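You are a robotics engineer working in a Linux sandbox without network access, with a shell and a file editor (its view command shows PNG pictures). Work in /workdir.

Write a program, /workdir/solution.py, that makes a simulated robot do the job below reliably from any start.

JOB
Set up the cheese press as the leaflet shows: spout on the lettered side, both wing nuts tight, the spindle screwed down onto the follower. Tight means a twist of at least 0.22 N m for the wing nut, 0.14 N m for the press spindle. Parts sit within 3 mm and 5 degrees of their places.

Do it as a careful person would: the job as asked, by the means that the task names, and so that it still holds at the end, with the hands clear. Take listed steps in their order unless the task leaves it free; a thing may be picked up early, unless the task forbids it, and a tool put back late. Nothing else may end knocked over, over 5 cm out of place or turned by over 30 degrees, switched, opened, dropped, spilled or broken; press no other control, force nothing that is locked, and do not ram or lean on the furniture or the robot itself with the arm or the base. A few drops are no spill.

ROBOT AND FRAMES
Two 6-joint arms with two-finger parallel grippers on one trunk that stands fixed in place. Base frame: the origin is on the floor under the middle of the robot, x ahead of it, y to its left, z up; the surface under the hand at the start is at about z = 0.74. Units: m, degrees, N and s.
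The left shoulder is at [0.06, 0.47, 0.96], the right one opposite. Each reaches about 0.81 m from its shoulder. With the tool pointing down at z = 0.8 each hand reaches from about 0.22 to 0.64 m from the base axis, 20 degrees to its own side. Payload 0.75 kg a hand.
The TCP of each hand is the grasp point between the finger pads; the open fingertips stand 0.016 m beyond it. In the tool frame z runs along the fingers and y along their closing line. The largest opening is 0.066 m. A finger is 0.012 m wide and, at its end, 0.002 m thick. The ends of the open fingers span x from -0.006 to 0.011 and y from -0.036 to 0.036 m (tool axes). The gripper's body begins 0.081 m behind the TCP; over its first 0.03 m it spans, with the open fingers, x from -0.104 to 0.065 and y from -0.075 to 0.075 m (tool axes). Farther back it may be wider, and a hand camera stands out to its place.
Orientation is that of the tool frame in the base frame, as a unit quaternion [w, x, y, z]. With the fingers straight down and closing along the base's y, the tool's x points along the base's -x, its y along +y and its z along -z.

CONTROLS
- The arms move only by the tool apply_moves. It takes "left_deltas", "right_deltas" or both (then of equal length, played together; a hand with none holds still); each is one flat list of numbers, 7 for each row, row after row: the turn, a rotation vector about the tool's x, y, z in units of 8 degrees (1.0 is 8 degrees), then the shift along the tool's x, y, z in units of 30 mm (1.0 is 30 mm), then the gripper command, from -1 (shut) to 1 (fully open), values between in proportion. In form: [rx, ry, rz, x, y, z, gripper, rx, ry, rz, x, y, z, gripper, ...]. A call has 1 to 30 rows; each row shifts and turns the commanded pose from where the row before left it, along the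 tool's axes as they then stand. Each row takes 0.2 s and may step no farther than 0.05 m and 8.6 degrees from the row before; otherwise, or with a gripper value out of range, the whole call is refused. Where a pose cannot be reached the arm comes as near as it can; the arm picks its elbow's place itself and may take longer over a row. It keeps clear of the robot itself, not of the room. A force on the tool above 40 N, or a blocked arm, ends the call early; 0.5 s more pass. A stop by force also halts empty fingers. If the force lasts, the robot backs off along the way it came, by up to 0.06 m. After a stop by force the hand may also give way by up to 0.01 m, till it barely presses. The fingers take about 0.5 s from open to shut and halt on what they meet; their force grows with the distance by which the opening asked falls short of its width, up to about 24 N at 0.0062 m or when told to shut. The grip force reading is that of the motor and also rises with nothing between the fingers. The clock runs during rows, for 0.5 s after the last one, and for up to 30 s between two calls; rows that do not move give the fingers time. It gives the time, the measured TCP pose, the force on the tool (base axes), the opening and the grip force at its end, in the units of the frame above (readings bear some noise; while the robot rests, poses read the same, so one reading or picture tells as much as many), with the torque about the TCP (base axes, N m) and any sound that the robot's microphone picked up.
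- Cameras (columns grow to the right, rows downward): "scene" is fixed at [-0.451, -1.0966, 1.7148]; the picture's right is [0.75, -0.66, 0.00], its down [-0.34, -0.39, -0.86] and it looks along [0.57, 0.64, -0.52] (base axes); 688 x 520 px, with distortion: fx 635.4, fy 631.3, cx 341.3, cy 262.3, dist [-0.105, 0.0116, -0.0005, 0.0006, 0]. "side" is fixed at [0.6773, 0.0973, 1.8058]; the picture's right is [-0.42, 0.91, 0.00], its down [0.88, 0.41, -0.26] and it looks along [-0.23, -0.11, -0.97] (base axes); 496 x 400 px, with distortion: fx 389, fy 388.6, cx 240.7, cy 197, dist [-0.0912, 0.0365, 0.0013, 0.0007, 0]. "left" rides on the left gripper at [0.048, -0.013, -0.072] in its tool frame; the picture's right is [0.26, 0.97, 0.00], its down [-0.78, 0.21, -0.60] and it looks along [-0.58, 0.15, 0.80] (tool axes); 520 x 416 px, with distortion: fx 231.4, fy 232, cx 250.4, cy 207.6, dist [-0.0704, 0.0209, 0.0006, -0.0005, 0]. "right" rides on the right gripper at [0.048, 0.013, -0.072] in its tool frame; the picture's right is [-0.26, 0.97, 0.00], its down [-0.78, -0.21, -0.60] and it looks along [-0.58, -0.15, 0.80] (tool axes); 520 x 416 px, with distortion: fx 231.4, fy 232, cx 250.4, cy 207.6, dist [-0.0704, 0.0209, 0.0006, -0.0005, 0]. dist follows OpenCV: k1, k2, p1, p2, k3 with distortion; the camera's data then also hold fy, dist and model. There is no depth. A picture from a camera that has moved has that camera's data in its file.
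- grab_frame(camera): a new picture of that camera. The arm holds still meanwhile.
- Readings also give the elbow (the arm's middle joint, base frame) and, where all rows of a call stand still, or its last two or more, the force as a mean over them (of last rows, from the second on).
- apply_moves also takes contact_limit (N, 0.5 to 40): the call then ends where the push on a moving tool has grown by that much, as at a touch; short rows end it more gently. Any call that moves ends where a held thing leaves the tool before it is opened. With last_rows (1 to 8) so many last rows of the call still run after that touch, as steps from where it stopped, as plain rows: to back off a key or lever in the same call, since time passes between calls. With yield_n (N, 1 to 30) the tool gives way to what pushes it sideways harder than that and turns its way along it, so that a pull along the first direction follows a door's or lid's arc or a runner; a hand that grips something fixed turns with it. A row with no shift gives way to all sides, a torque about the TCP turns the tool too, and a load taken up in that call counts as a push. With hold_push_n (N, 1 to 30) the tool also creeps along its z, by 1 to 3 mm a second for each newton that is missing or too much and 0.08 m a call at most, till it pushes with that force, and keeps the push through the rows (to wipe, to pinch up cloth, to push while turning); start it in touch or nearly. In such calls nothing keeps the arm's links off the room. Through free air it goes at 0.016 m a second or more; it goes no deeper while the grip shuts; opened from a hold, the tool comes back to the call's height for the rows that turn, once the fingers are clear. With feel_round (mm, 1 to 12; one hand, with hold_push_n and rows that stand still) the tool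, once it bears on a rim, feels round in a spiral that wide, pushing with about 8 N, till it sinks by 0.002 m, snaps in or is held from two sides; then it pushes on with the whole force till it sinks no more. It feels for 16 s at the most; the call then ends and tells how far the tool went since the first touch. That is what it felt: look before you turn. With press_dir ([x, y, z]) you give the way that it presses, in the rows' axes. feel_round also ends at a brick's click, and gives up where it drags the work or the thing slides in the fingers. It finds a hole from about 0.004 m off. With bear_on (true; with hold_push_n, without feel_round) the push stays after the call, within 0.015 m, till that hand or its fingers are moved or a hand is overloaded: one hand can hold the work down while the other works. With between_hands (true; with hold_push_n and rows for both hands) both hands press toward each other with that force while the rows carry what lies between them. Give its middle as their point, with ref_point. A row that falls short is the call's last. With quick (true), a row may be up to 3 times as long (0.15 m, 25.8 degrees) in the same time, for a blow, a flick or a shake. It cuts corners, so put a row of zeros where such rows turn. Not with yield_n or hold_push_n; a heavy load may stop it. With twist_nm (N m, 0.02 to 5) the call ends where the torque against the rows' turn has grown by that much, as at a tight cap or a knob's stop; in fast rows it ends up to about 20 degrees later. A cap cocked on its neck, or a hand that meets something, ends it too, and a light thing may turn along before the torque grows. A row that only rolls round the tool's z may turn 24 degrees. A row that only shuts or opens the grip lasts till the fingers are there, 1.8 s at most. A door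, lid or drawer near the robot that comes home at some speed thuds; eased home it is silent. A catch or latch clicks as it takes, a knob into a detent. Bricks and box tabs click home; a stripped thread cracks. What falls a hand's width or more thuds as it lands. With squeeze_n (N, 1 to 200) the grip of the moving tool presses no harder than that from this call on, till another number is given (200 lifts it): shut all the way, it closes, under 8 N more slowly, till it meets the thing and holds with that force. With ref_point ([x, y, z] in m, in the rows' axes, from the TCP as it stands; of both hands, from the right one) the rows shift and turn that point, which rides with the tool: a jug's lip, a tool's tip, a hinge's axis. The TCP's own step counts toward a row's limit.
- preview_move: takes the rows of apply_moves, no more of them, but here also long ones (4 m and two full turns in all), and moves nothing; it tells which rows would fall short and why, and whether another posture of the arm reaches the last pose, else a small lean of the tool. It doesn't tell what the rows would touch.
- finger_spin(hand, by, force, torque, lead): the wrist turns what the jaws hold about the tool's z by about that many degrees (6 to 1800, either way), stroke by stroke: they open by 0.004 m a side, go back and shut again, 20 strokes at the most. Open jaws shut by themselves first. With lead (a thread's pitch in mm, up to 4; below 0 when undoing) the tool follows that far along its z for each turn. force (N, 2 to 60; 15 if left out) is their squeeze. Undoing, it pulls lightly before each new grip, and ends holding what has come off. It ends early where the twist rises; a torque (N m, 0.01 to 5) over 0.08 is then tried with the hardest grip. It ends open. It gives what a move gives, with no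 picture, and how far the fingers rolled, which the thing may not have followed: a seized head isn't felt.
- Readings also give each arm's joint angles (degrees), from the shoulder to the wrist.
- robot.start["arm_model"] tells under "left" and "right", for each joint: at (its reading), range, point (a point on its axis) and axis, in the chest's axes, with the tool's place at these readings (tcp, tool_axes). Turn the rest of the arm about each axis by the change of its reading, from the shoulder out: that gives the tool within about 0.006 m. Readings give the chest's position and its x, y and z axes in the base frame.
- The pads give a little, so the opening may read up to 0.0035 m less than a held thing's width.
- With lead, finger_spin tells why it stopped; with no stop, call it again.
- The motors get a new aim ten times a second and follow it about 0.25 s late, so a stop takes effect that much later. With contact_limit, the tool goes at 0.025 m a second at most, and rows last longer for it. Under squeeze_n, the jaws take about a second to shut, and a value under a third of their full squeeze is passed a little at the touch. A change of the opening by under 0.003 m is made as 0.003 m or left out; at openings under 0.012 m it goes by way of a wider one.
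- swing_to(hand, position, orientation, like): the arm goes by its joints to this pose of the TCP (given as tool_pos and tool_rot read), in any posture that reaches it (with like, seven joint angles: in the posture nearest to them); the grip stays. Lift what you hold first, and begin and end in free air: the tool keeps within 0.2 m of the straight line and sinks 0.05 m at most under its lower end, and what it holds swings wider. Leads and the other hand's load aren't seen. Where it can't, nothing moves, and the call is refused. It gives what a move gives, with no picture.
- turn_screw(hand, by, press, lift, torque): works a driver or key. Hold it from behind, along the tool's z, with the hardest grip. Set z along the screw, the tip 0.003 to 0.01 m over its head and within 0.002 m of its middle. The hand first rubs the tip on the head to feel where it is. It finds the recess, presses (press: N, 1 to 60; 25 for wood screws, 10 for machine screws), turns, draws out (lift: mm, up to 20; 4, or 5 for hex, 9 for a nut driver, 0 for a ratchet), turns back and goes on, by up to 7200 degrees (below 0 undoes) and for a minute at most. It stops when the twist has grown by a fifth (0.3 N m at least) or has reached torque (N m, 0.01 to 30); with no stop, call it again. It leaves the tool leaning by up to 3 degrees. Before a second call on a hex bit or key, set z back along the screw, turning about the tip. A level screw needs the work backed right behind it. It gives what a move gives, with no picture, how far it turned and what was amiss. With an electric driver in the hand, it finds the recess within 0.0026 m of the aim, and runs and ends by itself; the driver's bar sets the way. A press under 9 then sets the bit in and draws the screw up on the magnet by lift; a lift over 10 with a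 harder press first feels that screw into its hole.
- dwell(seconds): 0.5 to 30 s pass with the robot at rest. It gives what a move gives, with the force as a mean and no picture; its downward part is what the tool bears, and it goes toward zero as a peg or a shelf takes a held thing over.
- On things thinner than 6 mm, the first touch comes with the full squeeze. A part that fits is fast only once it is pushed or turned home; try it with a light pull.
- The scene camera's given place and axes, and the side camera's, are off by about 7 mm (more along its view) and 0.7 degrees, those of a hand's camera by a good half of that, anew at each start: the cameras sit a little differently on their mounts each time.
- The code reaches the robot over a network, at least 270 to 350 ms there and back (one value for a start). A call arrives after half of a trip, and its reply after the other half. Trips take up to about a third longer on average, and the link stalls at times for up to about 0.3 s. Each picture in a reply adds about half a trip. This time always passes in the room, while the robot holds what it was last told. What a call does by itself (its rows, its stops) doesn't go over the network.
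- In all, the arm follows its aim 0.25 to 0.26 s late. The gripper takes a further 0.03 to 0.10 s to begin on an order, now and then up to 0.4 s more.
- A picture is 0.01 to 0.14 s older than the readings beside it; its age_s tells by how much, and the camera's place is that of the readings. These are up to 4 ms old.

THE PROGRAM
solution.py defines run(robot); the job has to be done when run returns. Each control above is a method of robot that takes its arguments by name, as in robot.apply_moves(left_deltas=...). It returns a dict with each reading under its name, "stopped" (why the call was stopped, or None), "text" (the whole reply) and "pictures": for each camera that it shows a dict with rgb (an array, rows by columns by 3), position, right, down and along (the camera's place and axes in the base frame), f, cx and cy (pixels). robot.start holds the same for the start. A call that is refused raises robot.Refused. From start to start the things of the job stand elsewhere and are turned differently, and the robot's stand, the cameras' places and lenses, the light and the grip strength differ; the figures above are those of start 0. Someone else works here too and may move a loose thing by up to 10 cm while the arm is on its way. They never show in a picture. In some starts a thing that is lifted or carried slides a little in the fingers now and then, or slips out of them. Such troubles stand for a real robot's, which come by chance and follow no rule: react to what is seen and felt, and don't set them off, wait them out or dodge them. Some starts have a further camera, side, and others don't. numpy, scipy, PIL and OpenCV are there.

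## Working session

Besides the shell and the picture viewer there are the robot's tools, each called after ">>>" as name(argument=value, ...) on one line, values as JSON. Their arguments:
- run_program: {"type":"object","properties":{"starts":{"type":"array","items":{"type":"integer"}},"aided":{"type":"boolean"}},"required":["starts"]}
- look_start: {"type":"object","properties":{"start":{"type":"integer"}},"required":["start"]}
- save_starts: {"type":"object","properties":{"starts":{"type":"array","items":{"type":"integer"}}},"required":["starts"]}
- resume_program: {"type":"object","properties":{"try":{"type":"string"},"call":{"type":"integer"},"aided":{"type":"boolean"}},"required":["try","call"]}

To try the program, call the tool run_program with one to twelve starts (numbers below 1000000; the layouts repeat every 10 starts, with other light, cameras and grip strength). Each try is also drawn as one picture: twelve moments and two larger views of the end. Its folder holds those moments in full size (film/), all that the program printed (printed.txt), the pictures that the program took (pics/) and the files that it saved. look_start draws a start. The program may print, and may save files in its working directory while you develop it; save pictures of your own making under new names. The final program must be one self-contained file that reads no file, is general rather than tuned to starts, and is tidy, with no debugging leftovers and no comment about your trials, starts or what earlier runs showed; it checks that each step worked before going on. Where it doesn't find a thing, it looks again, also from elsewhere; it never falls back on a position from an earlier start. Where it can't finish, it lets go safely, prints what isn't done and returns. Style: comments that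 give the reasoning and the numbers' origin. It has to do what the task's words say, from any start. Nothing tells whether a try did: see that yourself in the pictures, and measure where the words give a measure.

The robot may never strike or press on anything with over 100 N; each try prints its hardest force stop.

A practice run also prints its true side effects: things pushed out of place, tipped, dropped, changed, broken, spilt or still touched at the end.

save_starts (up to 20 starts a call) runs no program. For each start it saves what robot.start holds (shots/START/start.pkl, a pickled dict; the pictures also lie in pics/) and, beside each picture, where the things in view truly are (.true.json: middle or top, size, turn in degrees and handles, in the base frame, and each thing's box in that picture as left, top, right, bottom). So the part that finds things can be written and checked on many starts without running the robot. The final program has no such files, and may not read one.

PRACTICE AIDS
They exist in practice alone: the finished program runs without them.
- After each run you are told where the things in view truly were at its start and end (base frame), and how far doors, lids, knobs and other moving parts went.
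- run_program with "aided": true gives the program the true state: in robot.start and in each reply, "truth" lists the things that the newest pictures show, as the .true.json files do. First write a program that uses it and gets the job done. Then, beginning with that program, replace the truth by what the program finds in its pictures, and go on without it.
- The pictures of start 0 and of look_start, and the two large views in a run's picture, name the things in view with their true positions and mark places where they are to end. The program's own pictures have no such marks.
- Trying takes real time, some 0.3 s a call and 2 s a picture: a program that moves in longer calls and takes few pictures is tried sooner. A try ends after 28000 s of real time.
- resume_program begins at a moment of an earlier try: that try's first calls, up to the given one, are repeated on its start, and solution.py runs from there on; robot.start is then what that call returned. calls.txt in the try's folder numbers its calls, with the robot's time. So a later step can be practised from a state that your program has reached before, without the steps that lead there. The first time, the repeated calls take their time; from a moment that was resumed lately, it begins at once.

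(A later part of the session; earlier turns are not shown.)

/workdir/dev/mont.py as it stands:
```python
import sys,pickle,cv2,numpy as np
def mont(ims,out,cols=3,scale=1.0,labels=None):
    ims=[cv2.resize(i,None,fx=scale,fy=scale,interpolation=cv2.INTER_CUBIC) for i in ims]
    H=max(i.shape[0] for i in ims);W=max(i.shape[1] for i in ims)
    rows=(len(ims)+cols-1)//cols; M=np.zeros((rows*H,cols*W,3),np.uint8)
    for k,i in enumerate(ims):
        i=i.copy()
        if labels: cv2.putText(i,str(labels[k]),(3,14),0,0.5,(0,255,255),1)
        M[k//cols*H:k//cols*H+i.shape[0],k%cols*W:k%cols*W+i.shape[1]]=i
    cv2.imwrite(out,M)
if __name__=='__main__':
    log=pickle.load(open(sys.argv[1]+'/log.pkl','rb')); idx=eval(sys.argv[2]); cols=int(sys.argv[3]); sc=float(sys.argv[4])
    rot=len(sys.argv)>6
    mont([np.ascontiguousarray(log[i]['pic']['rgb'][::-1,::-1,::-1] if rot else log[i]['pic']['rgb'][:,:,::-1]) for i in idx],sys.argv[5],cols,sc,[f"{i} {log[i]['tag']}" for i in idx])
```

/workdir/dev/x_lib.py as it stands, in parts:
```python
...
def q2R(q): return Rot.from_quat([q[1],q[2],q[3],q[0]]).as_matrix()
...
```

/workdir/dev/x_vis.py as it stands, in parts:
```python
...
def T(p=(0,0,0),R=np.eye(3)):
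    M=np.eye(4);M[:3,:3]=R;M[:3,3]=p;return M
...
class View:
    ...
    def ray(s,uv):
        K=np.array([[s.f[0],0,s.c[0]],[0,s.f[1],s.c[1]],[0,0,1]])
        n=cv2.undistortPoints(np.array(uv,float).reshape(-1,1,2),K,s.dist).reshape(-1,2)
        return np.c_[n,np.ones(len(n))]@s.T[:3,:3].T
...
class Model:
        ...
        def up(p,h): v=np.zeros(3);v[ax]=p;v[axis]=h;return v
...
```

View /workdir/v/b.png

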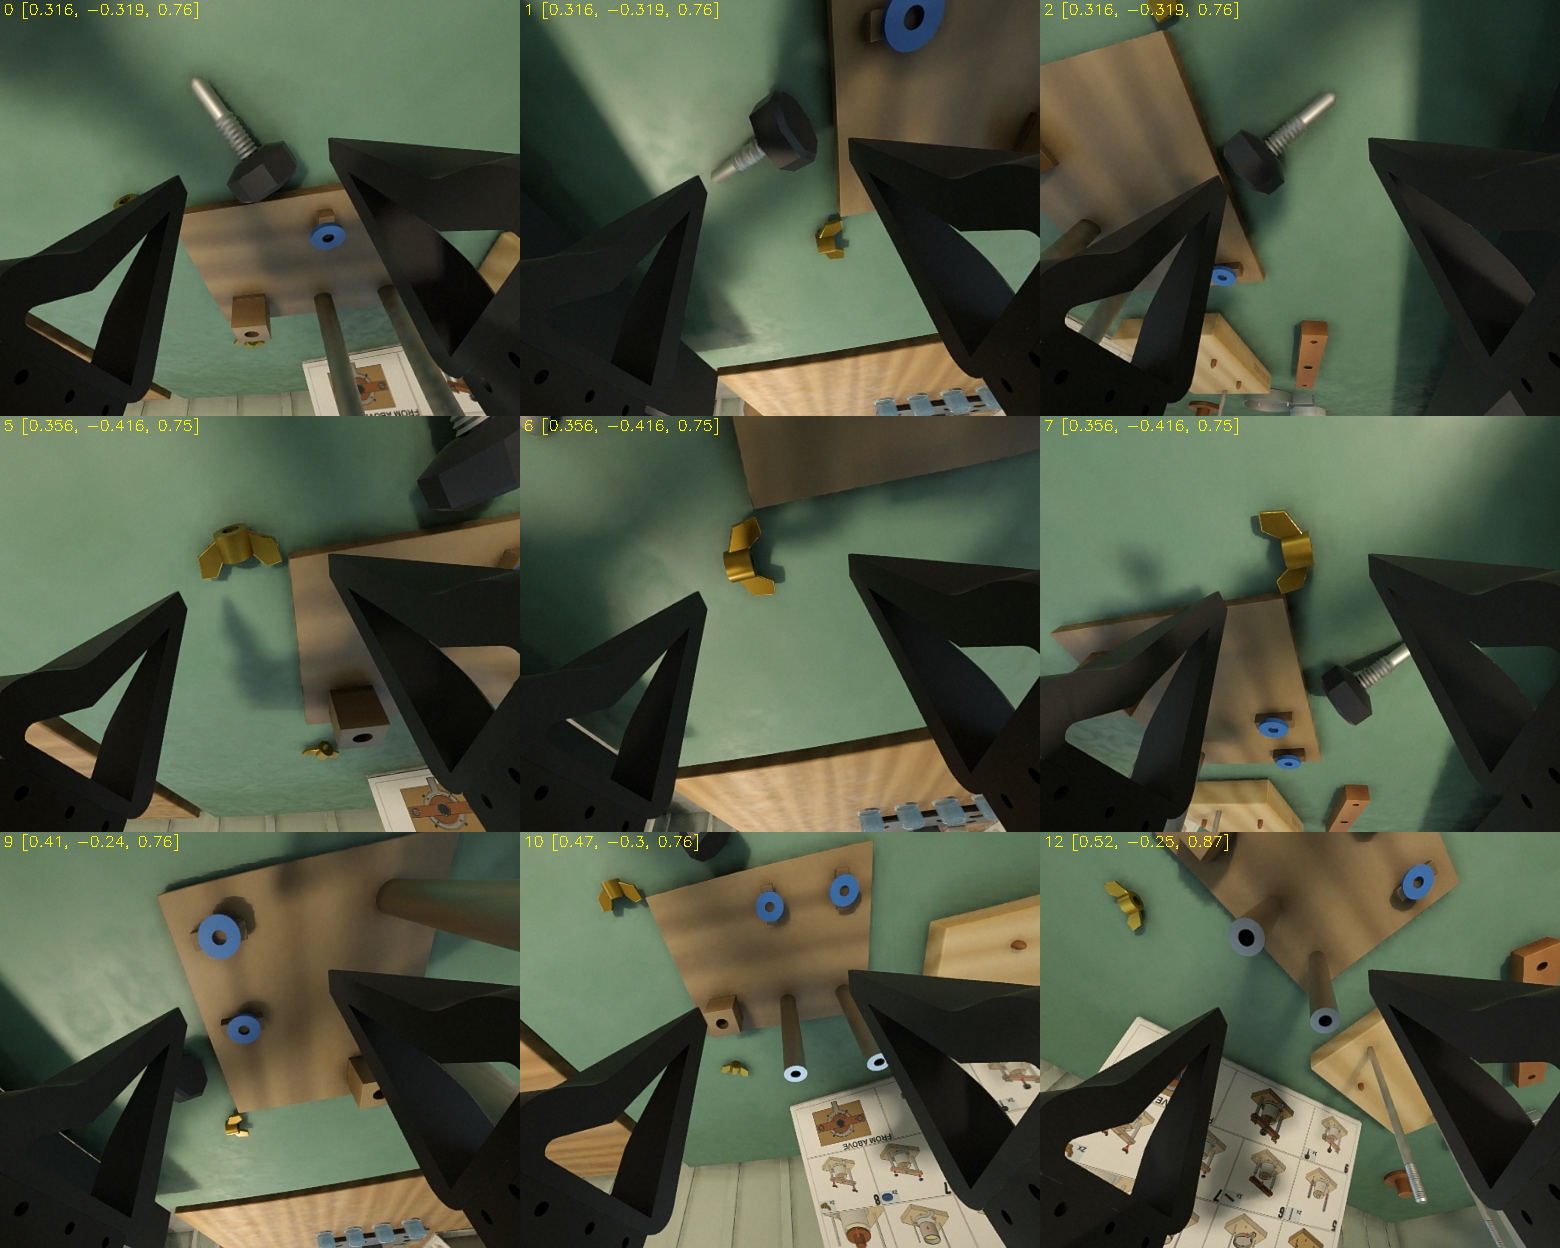

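```bash
mkdir -p /workdir/src; cd /workdir/src
cat > a_geometry.py <<'E'
"""Sets up the cheese press with two soft arms and their hand cameras."""
import itertools
from collections import namedtuple

import cv2
import numpy as np
from scipy.spatial import ConvexHull
from scipy.spatial.transform import Rotation

# ---------------------------------------------------------------- geometry
# Poses are 4x4 matrices. A twist is a small shift (m) and turn (rad) in one 6-vector.

X, Y, Z = np.eye(3)
TABLE = 0.74
inv = np.linalg.inv
norm = np.linalg.norm


class Trouble(Exception):
    """A step did not work; the text says what was seen."""


def shift(*offset):
    pose = np.eye(4)
    pose[:3, 3] = np.ravel(offset)
    return pose


def turn(axis, degrees):
    pose = np.eye(4)
    pose[:3, :3] = cv2.Rodrigues(np.radians(degrees) * np.asarray(axis, float))[0]
    return pose


def place(pose, points):
    return points @ pose[:3, :3].T + pose[:3, 3]


def nudged(pose, twist):
    """The pose shifted, and turned about its own origin, in the axes that it is given in."""
    result = turn(twist[3:], np.degrees(1)) @ pose
    result[:3, 3] = pose[:3, 3] + twist[:3]
    return result


def twist_between(start, end):
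    return np.r_[end[:3, 3] - start[:3, 3], Rotation.from_matrix(end[:3, :3] @ start[:3, :3].T).as_rotvec()]


def cross_matrix(v):
    return np.array([[0, -v[2], v[1]], [v[2], 0, -v[0]], [-v[1], v[0], 0]])


def spread(mm, degrees):
    """Standard deviations of a twist; each argument is one number or one for each axis."""
    return np.r_[np.ones(3) * mm / 1000, np.ones(3) * np.radians(degrees)]


def heading(vector):
    return np.degrees(np.arctan2(vector[1], vector[0]))


def angle_between(a, b):
    return np.degrees(np.arctan2(norm(np.cross(a, b)), a @ b))


def wrapped(degrees, period=360):
    return (degrees + period / 2) % period - period / 2


def pointing(azimuth, lean, roll=0):
    """A tool that points down, leans by so much towards the azimuth and is then rolled about its fingers."""
    return turn(Z, azimuth) @ turn(Y, 180 - lean) @ turn(Z, roll)


# -------------------------------------------------------------- kinematics
# Link lengths and joint ranges are those of robot.start["arm_model"]. The six angles are waist, shoulder,
# elbow, forearm roll, wrist pitch and wrist roll. The left arm reads its three roll joints with the other sign.

SHOULDER = {'left': np.array([0.06, 0.47, 0.96]), 'right': np.array([0.06, -0.47, 0.96])}
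JOINT_SIGN = {'left': np.array([-1, 1, 1, -1, 1, -1]), 'right': np.ones(6)}
JOINT_AXES = (Z, Y, Y, Z, Y, Z)
LINKS = np.array([[0, 0, 0], [0.06, 0, 0.3], [0, 0, 0.3], [0, 0, 0], [0, 0, 0], [0, 0, 0.1997]])
# Some degrees inside the ranges. Elbow and wrist pitch also stay off their stretched, singular positions.
JOINT_LOW = np.array([-120, -90, 30, -165, 12, -168])
JOINT_HIGH = np.array([120, 66, 165, 165, 120, 168])


def chain(side, angles):
    """The joints' axes, a point on each, and the tool's pose."""
    pose, axes, points = shift(SHOULDER[side]), [], []
    for axis, angle, link in zip(JOINT_AXES, angles, LINKS):
        axes.append(pose[:3, :3] @ axis)
        points.append(pose[:3, 3])
        pose = pose @ turn(axis, angle) @ shift(link)
    return np.array(axes), np.array(points), pose


def joint_angles(side, tool):
    """The angles with the elbow up and the wrist bent down, or None beyond the arm's reach."""
    upper, fore = norm(LINKS[1]), norm(LINKS[2])
    wrist = place(tool, -LINKS[5]) - SHOULDER[side]
    cosine = (wrist @ wrist - upper ** 2 - fore ** 2) / (2 * upper * fore)
    if abs(cosine) > 1:
        return None
    bend, crook = np.arccos(cosine), np.arctan2(LINKS[1, 0], LINKS[1, 2])
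    lean = np.arctan2(norm(wrist[:2]), wrist[2]) - np.arctan2(fore * np.sin(bend), upper + fore * cosine)
    rest = (turn(Z, heading(wrist)) @ turn(Y, np.degrees(lean + bend))).T @ tool
    return np.r_[heading(wrist), np.degrees([lean - crook, bend + crook]), heading(rest[:2, 2]),
                 angle_between(rest[:3, 2], Z), heading([-rest[2, 0], rest[2, 1]])]


def gravity_torques(side, angles):
    """Rough N m on each joint from upper arm, forearm and gripper; they only scale the sag."""
    axes, points, tool = chain(side, angles)
    masses = ((0.8, 0.3 * points[1] + 0.7 * points[2], 1), (0.75, 0.4 * points[2] + 0.6 * points[3], 2),
              (0.9, place(tool, np.array([-0.01, 0, -0.115])), 5))
    torques = np.zeros(6)
    for mass, centre, last in masses:
        lever = centre - points[:last + 1]
        torques[:last + 1] += 9.81 * mass * (lever[:, 0] * axes[:last + 1, 1] - lever[:, 1] * axes[:last + 1, 0])
    return torques


E
cat > b_shapes.py <<'E'
# ------------------------------------------------------------------ shapes

class Shape:
    """A rigid thing made of convex blocks and upright rings, with points along the edges that pictures show."""

    def __init__(self, step):
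        self.step = step
        self.edge_points = self.edge_ways = self.skin = np.zeros((0, 3))
        self.blocks, self.rings = [], []

    def _edges(self, points, ways, seen):
        self.skin = np.vstack([self.skin, points])
        if seen:
            self.edge_points = np.vstack([self.edge_points, points])
            self.edge_ways = np.vstack([self.edge_ways, ways])

    def line(self, start, end, seen=True):
        way = np.subtract(end, start)
        count = max(2, round(norm(way) / self.step))
        self._edges(start + np.outer((np.arange(count) + 0.5) / count, way), np.tile(way / norm(way), (count, 1)), seen)
        return self

    def circle(self, z, radius, x=0, y=0, seen=True):
        angles = np.linspace(0, 2 * np.pi, max(12, int(2 * np.pi * radius / self.step)), endpoint=False)
        out = np.c_[np.cos(angles), np.sin(angles), 0 * angles]
        self._edges([x, y, z] + radius * out, np.cross(Z, out), seen)
        return self

    def block(self, *layers, seen=True):
        """The convex body through these polygons, which have equally many corners."""
        layers = np.array(layers, float)
        for start, end in itertools.chain(zip(layers.reshape(-1, 3), np.roll(layers, 1, 1).reshape(-1, 3)),
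                                          zip(layers[:-1].reshape(-1, 3), layers[1:].reshape(-1, 3))):
            self.line(start, end, seen)
        self.skin = np.vstack([self.skin, *layers])
        self.blocks.append(np.unique(ConvexHull(layers.reshape(-1, 3)).equations.round(7), axis=0))
        return self

    def box(self, xs, ys, zs, seen=True):
        corners = (xs[0], ys[0]), (xs[1], ys[0]), (xs[1], ys[1]), (xs[0], ys[1])
        return self.block(*[[(x, y, z) for x, y in corners] for z in zs], seen=seen)

    def ring(self, zs, radius, bore=0, x=0, y=0, rims=(True, True), seen=True):
        for z, rim in zip(zs, rims):
            for r in filter(None, (radius, bore)):
                self.circle(z, r, x, y, seen and rim)
        for out in (X, Y, -X, -Y):
            self.line([x, y, zs[0]] + radius * out, [x, y, zs[1]] + radius * out, seen=False)
        self.rings.append((x, y, *zs, radius, bore, seen))
        return self

    def outline(self, eye):
        """Edge points and their directions, with the rings' outlines as they are seen from the eye."""
        points, ways = [self.edge_points], [self.edge_ways]
        for x, y, low, high, radius, _, seen in self.rings:
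            if seen:
                count = max(2, round((high - low) / self.step))
                towards = np.arctan2(eye[1] - y, eye[0] - x)
                half = np.arccos(min(1, radius / (np.hypot(eye[0] - x, eye[1] - y) + 1e-9)))
                for angle in (towards - half, towards + half):
                    foot = [x + radius * np.cos(angle), y + radius * np.sin(angle), low]
                    points.append(foot + np.outer((np.arange(count) + 0.5) / count, (high - low) * Z))
                    ways.append(np.tile(Z, (count, 1)))
        return np.vstack(points), np.vstack(ways)

    def hides(self, points, eye, grow=-0.0002):
        """Which points have the shape, grown by so much, between themselves and the eye."""
        way = eye - points + 1e-9
        hidden = np.zeros(len(points), bool)
        for planes in self.blocks:
            rate = way @ planes[:, :3].T
            cut = (grow - planes[:, 3] - points @ planes[:, :3].T) / rate
            hidden |= np.where(rate > 0, cut, 1).min(1, initial=1) > np.where(rate < 0, cut, 0).max(1, initial=0)
        flat = (way[:, :2] ** 2).sum(1)
        for x, y, low, high, radius, bore, _ in self.rings:
            ends = (np.array([[low - grow], [high + grow]]) - points[:, 2]) / way[:, 2]
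            out = points[:, :2] - [x, y]
            nearest = -(out * way[:, :2]).sum(1) / flat
            miss = (out ** 2).sum(1) / flat - nearest ** 2
            outer, inner = (np.sqrt(np.maximum(r ** 2 / flat - miss, 0)) for r in (radius + grow, max(bore - grow, 0)))
            enter = np.maximum(np.maximum(ends.min(0), 0), nearest - outer)
            leave = np.minimum(np.minimum(ends.max(0), 1), nearest + outer)
            hidden |= (leave > enter) & ((not bore) | (enter < nearest - inner) | (leave > nearest + inner))
        return hidden

    def distance(self, points):
        """How far the nearest of the points is outside (below 0: inside); a little too low at corners."""
        least = [(points @ planes[:, :3].T + planes[:, 3]).max(1).min() for planes in self.blocks]
        for x, y, low, high, radius, bore, _ in self.rings:
            out = np.hypot(points[:, 0] - x, points[:, 1] - y)
            across = np.maximum(out - radius, bore - out) if bore else out - radius
            least.append(np.maximum(across, np.maximum(low - points[:, 2], points[:, 2] - high)).min())
        return min(least)

    def done(self):
        self.middle = (self.skin.min(0) + self.skin.max(0)) / 2
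        self.radius = norm(self.skin - self.middle, axis=1).max()
        return self


def clearance(shape, pose, other, other_pose, enough=0.03):
    apart = norm(place(pose, shape.middle) - place(other_pose, other.middle)) - shape.radius - other.radius
    if apart > enough:
        return apart
    relative = inv(other_pose) @ pose
    return min(other.distance(place(relative, shape.skin)), shape.distance(place(inv(relative), other.skin)))


# The parts' sizes, measured in close pictures. Each has its origin in the middle of its underside, z up.
ROD_X, ROD_TOP, ROD_RADIUS = 0.095, 0.2055, 0.004
BASE_HALF, BASE_TOP = (0.12, 0.08), 0.03
TUBE_LENGTH, BAR_HEIGHT, WASHER_HEIGHT, SPINDLE_LENGTH = 0.124, 0.02, 0.004, 0.074
BOARD_TOP = 0.01
SIGNS = (-1, 1)


def both(half):
    return -half, half


def base_shape():
    """The lettering, and so the spout, is on the side of -y."""
    shape = Shape(0.007).box(both(BASE_HALF[0]), both(BASE_HALF[1]), (0, BASE_TOP))
    for sign in SIGNS:
        shape.ring((BASE_TOP, ROD_TOP), ROD_RADIUS, x=sign * ROD_X)
        for other in SIGNS:
            shape.ring((BASE_TOP, 0.04), 0.0035, x=sign * 0.0478, y=other * 0.0478, rims=(True, False))
    return shape


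def tray_shape():
    shape = Shape(0.006).ring((0.002, 0.0195), 0.062, 0.059, rims=(False, True)).circle(0, 0.062)
    shape.ring((0, 0.002), 0.062, seen=False)
    for sign in SIGNS:
        shape.box((sign * 0.0117, sign * 0.014), (-0.105, -0.06), (0, 0.0195))
    return shape.box(both(0.014), (-0.105, -0.06), (0, 0.002), seen=False)


def mold_shape():
    return Shape(0.006).ring((0.058, 0.085), 0.048, 0.0448, rims=(False, True)).ring((0, 0.058), 0.048, rims=(True, False))


def follower_shape():
    return Shape(0.005).ring((0, 0.009), 0.0435).ring((0.009, 0.043), 0.018)


def crossbar_shape():
    shape = Shape(0.005).box(both(0.115), both(0.017), (0, BAR_HEIGHT))
    for x, radius in ((-ROD_X, 0.0045), (ROD_X, 0.0045), (0, 0.0067), (0, 0.011)):
        shape.circle(BAR_HEIGHT, radius, x)
    return shape


def nut_shape():
    """The wings lie along x."""
    shape = Shape(0.0025).ring((0, 0.0146), 0.0081, 0.004)
    wing = (0.008, 0.0037), (0.0209, 0.0101), (0.0226, 0.0209), (0.0148, 0.0228), (0.008, 0.014)
    for sign in SIGNS:
        shape.block(*[[(sign * x, y, z) for x, z in wing] for y in both(0.0014)])
    return shape


def spindle_shape(knob=((0.054, 0.014), (0.059, 0.0207), (0.071, 0.0207), (0.074, 0.0177)), stem=(.025, .0048, .0058)):
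    """A plain pilot, the thread, and an eight-sided knob with flats that face x and y."""
    shape = Shape(0.003).ring((0, 0.005), 0.003, seen=False).ring((0.005, stem[0]), stem[1], rims=(False, False))
    shape.line((-.0015, 0, 0), (.0015, 0, 0)).line((0, -.0015, 0), (0, .0015, 0))
    shape.ring((stem[0], knob[0][0]), stem[2], rims=(False, False))
    corners = np.array([place(turn(Z, 22.5 + 45 * k), X) for k in range(8)]) / np.cos(np.radians(22.5))
    return shape.block(*[corners * half + z * Z for z, half in knob])


def board_shape():
    """The parts board with the spindle's holder and the two stands that the washers lie on."""
    shape = Shape(0.007).box(both(0.11), both(0.09), (0, BOARD_TOP))
    shape.box((0.052, 0.088), (0.032, 0.068), (BOARD_TOP, 0.045)).circle(0.045, 0.007, 0.07, 0.05)
    for x in (-0.08, -0.01):
        shape.box((x - 0.005, x + 0.005), (-0.07, -0.044), (BOARD_TOP, 0.02), seen=False)
    return shape


SHAPES = {kind: shape.done() for kind, shape in {
    'base': base_shape(), 'tray': tray_shape(), 'mold': mold_shape(), 'follower': follower_shape(),
    'tube': Shape(0.004).ring((0, TUBE_LENGTH), 0.01, 0.0043), 'crossbar': crossbar_shape(),
    'washer': Shape(0.002).ring((0, WASHER_HEIGHT), 0.013, 0.00436), 'nut': nut_shape(),
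    'spindle': spindle_shape(), 'board': board_shape()}.items()}

# A finger in the tool frame as (z, x from, x to, thickness), from the hand pictures and the robot's description.
FINGER = (0.0162, -0.0013, 0.0087, 0.002), (-0.02, -0.0145, 0.0155, 0.0172), (-0.07, -0.032, 0.032, 0.04)
# The finger's edges that the hand camera sees against the room; y counts outwards from the pad.
FINGER_EDGES = (((0.0087, -0.0001, 0.0165), (-0.0013, -0.0004, 0.0158)),
                ((-0.0013, -0.0004, 0.0158), (-0.0233, 0.0057, -0.045)),
                ((0.0087, -0.0001, 0.0165), (0.0155, 0.0172, -0.02)))


def fingers_shape(gap):
    shape = Shape(0.006)
    for sign in SIGNS:
        shape.block(*[[(x, sign * (gap / 2 + y), z) for x, y in ((back, 0), (front, 0), (front, thick), (back, thick))]
                      for z, back, front, thick in FINGER], seen=False)
    return shape.done()


def finger_edges(gap):
    shape = Shape(0.003)
    for sign, ends in itertools.product(SIGNS, FINGER_EDGES):
        shape.line(*[np.array([x, sign * (gap / 2 + y), z]) for x, y, z in ends])
    return shape.done()


# The gripper behind the fingers: rail, motor, the bracket on one side and the camera on the other.
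GRIPPER = (Shape(0.012).box(both(0.035), both(0.075), (-0.14, -0.07)).box(both(0.04), both(0.04), (-0.23, -0.14))
           .box((-0.11, -0.03), both(0.035), (-0.16, -0.1)).box((0.03, 0.07), both(0.035), (-0.11, -0.058)).done())


E
cd /workdir/dev; cat > /tmp/p.py <<'E'
import sys,pickle; sys.path.insert(0,'/workdir/dev')
exec(open('/workdir/src/a_geometry.py').read()+open('/workdir/src/b_shapes.py').read())
from x_vis import View,T,q2R
from mont import mont
print({k:(len(s.edge_points),len(s.skin)) for k,s in SHAPES.items()},len(GRIPPER.skin),len(fingers_shape(.03).skin))
log=pickle.load(open('/workdir/runs/005_start0/log.pkl','rb'));ims=[]
for l in log:
    if l['tag']=='gap':
        h=l['cam'];r=l['read'];v=View(l['pic']);Tt=T(r[h+'_tool_pos'],q2R(np.array(r[h+'_tool_rot'])))
        g=r[h+'_finger_gap'];im=np.clip(l['pic']['rgb'][:,:,::-1]*1.6,0,255).astype(np.uint8)
        uv=np.stack(np.meshgrid(np.arange(0,520,2),np.arange(0,416,2)),-1).reshape(-1,2)
        eye=place(inv(Tt),v.T[:3,3]);P=eye+v.ray(uv)@Tt[:3,:3]
        m=cv2.resize(fingers_shape(g).hides(P,eye,0).reshape(208,260).astype(np.uint8),(520,416),interpolation=0)
        im[cv2.morphologyEx(m,cv2.MORPH_GRADIENT,np.ones((2,2)))>0]=(0,0,255); ims.append(im)
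print(len(ims))
mont([ims[i] for i in (0,1,2,3,len(ims)//2+1,len(ims)-1)],'/workdir/v/a.png',3)
q=np.array([30,20,80,40,60,-100.]);print(joint_angles('left',chain('left',q)[2]),gravity_torques('left',q))
E
python3 /tmp/p.py
```

```text
{'base': (340, 628), 'tray': (293, 650), 'mold': (146, 348), 'follower': (152, 188), 'tube': (54, 178), 'crossbar': (277, 285), 'washer': (106, 114), 'nut': (168, 212), 'spindle': (244, 424), 'board': (308, 404)} 340 272
12
[  30.   20.   80.   40.   60. -100.] [ 0.      7.6372  4.1904 -0.4804  0.1583 -0.0294]
```

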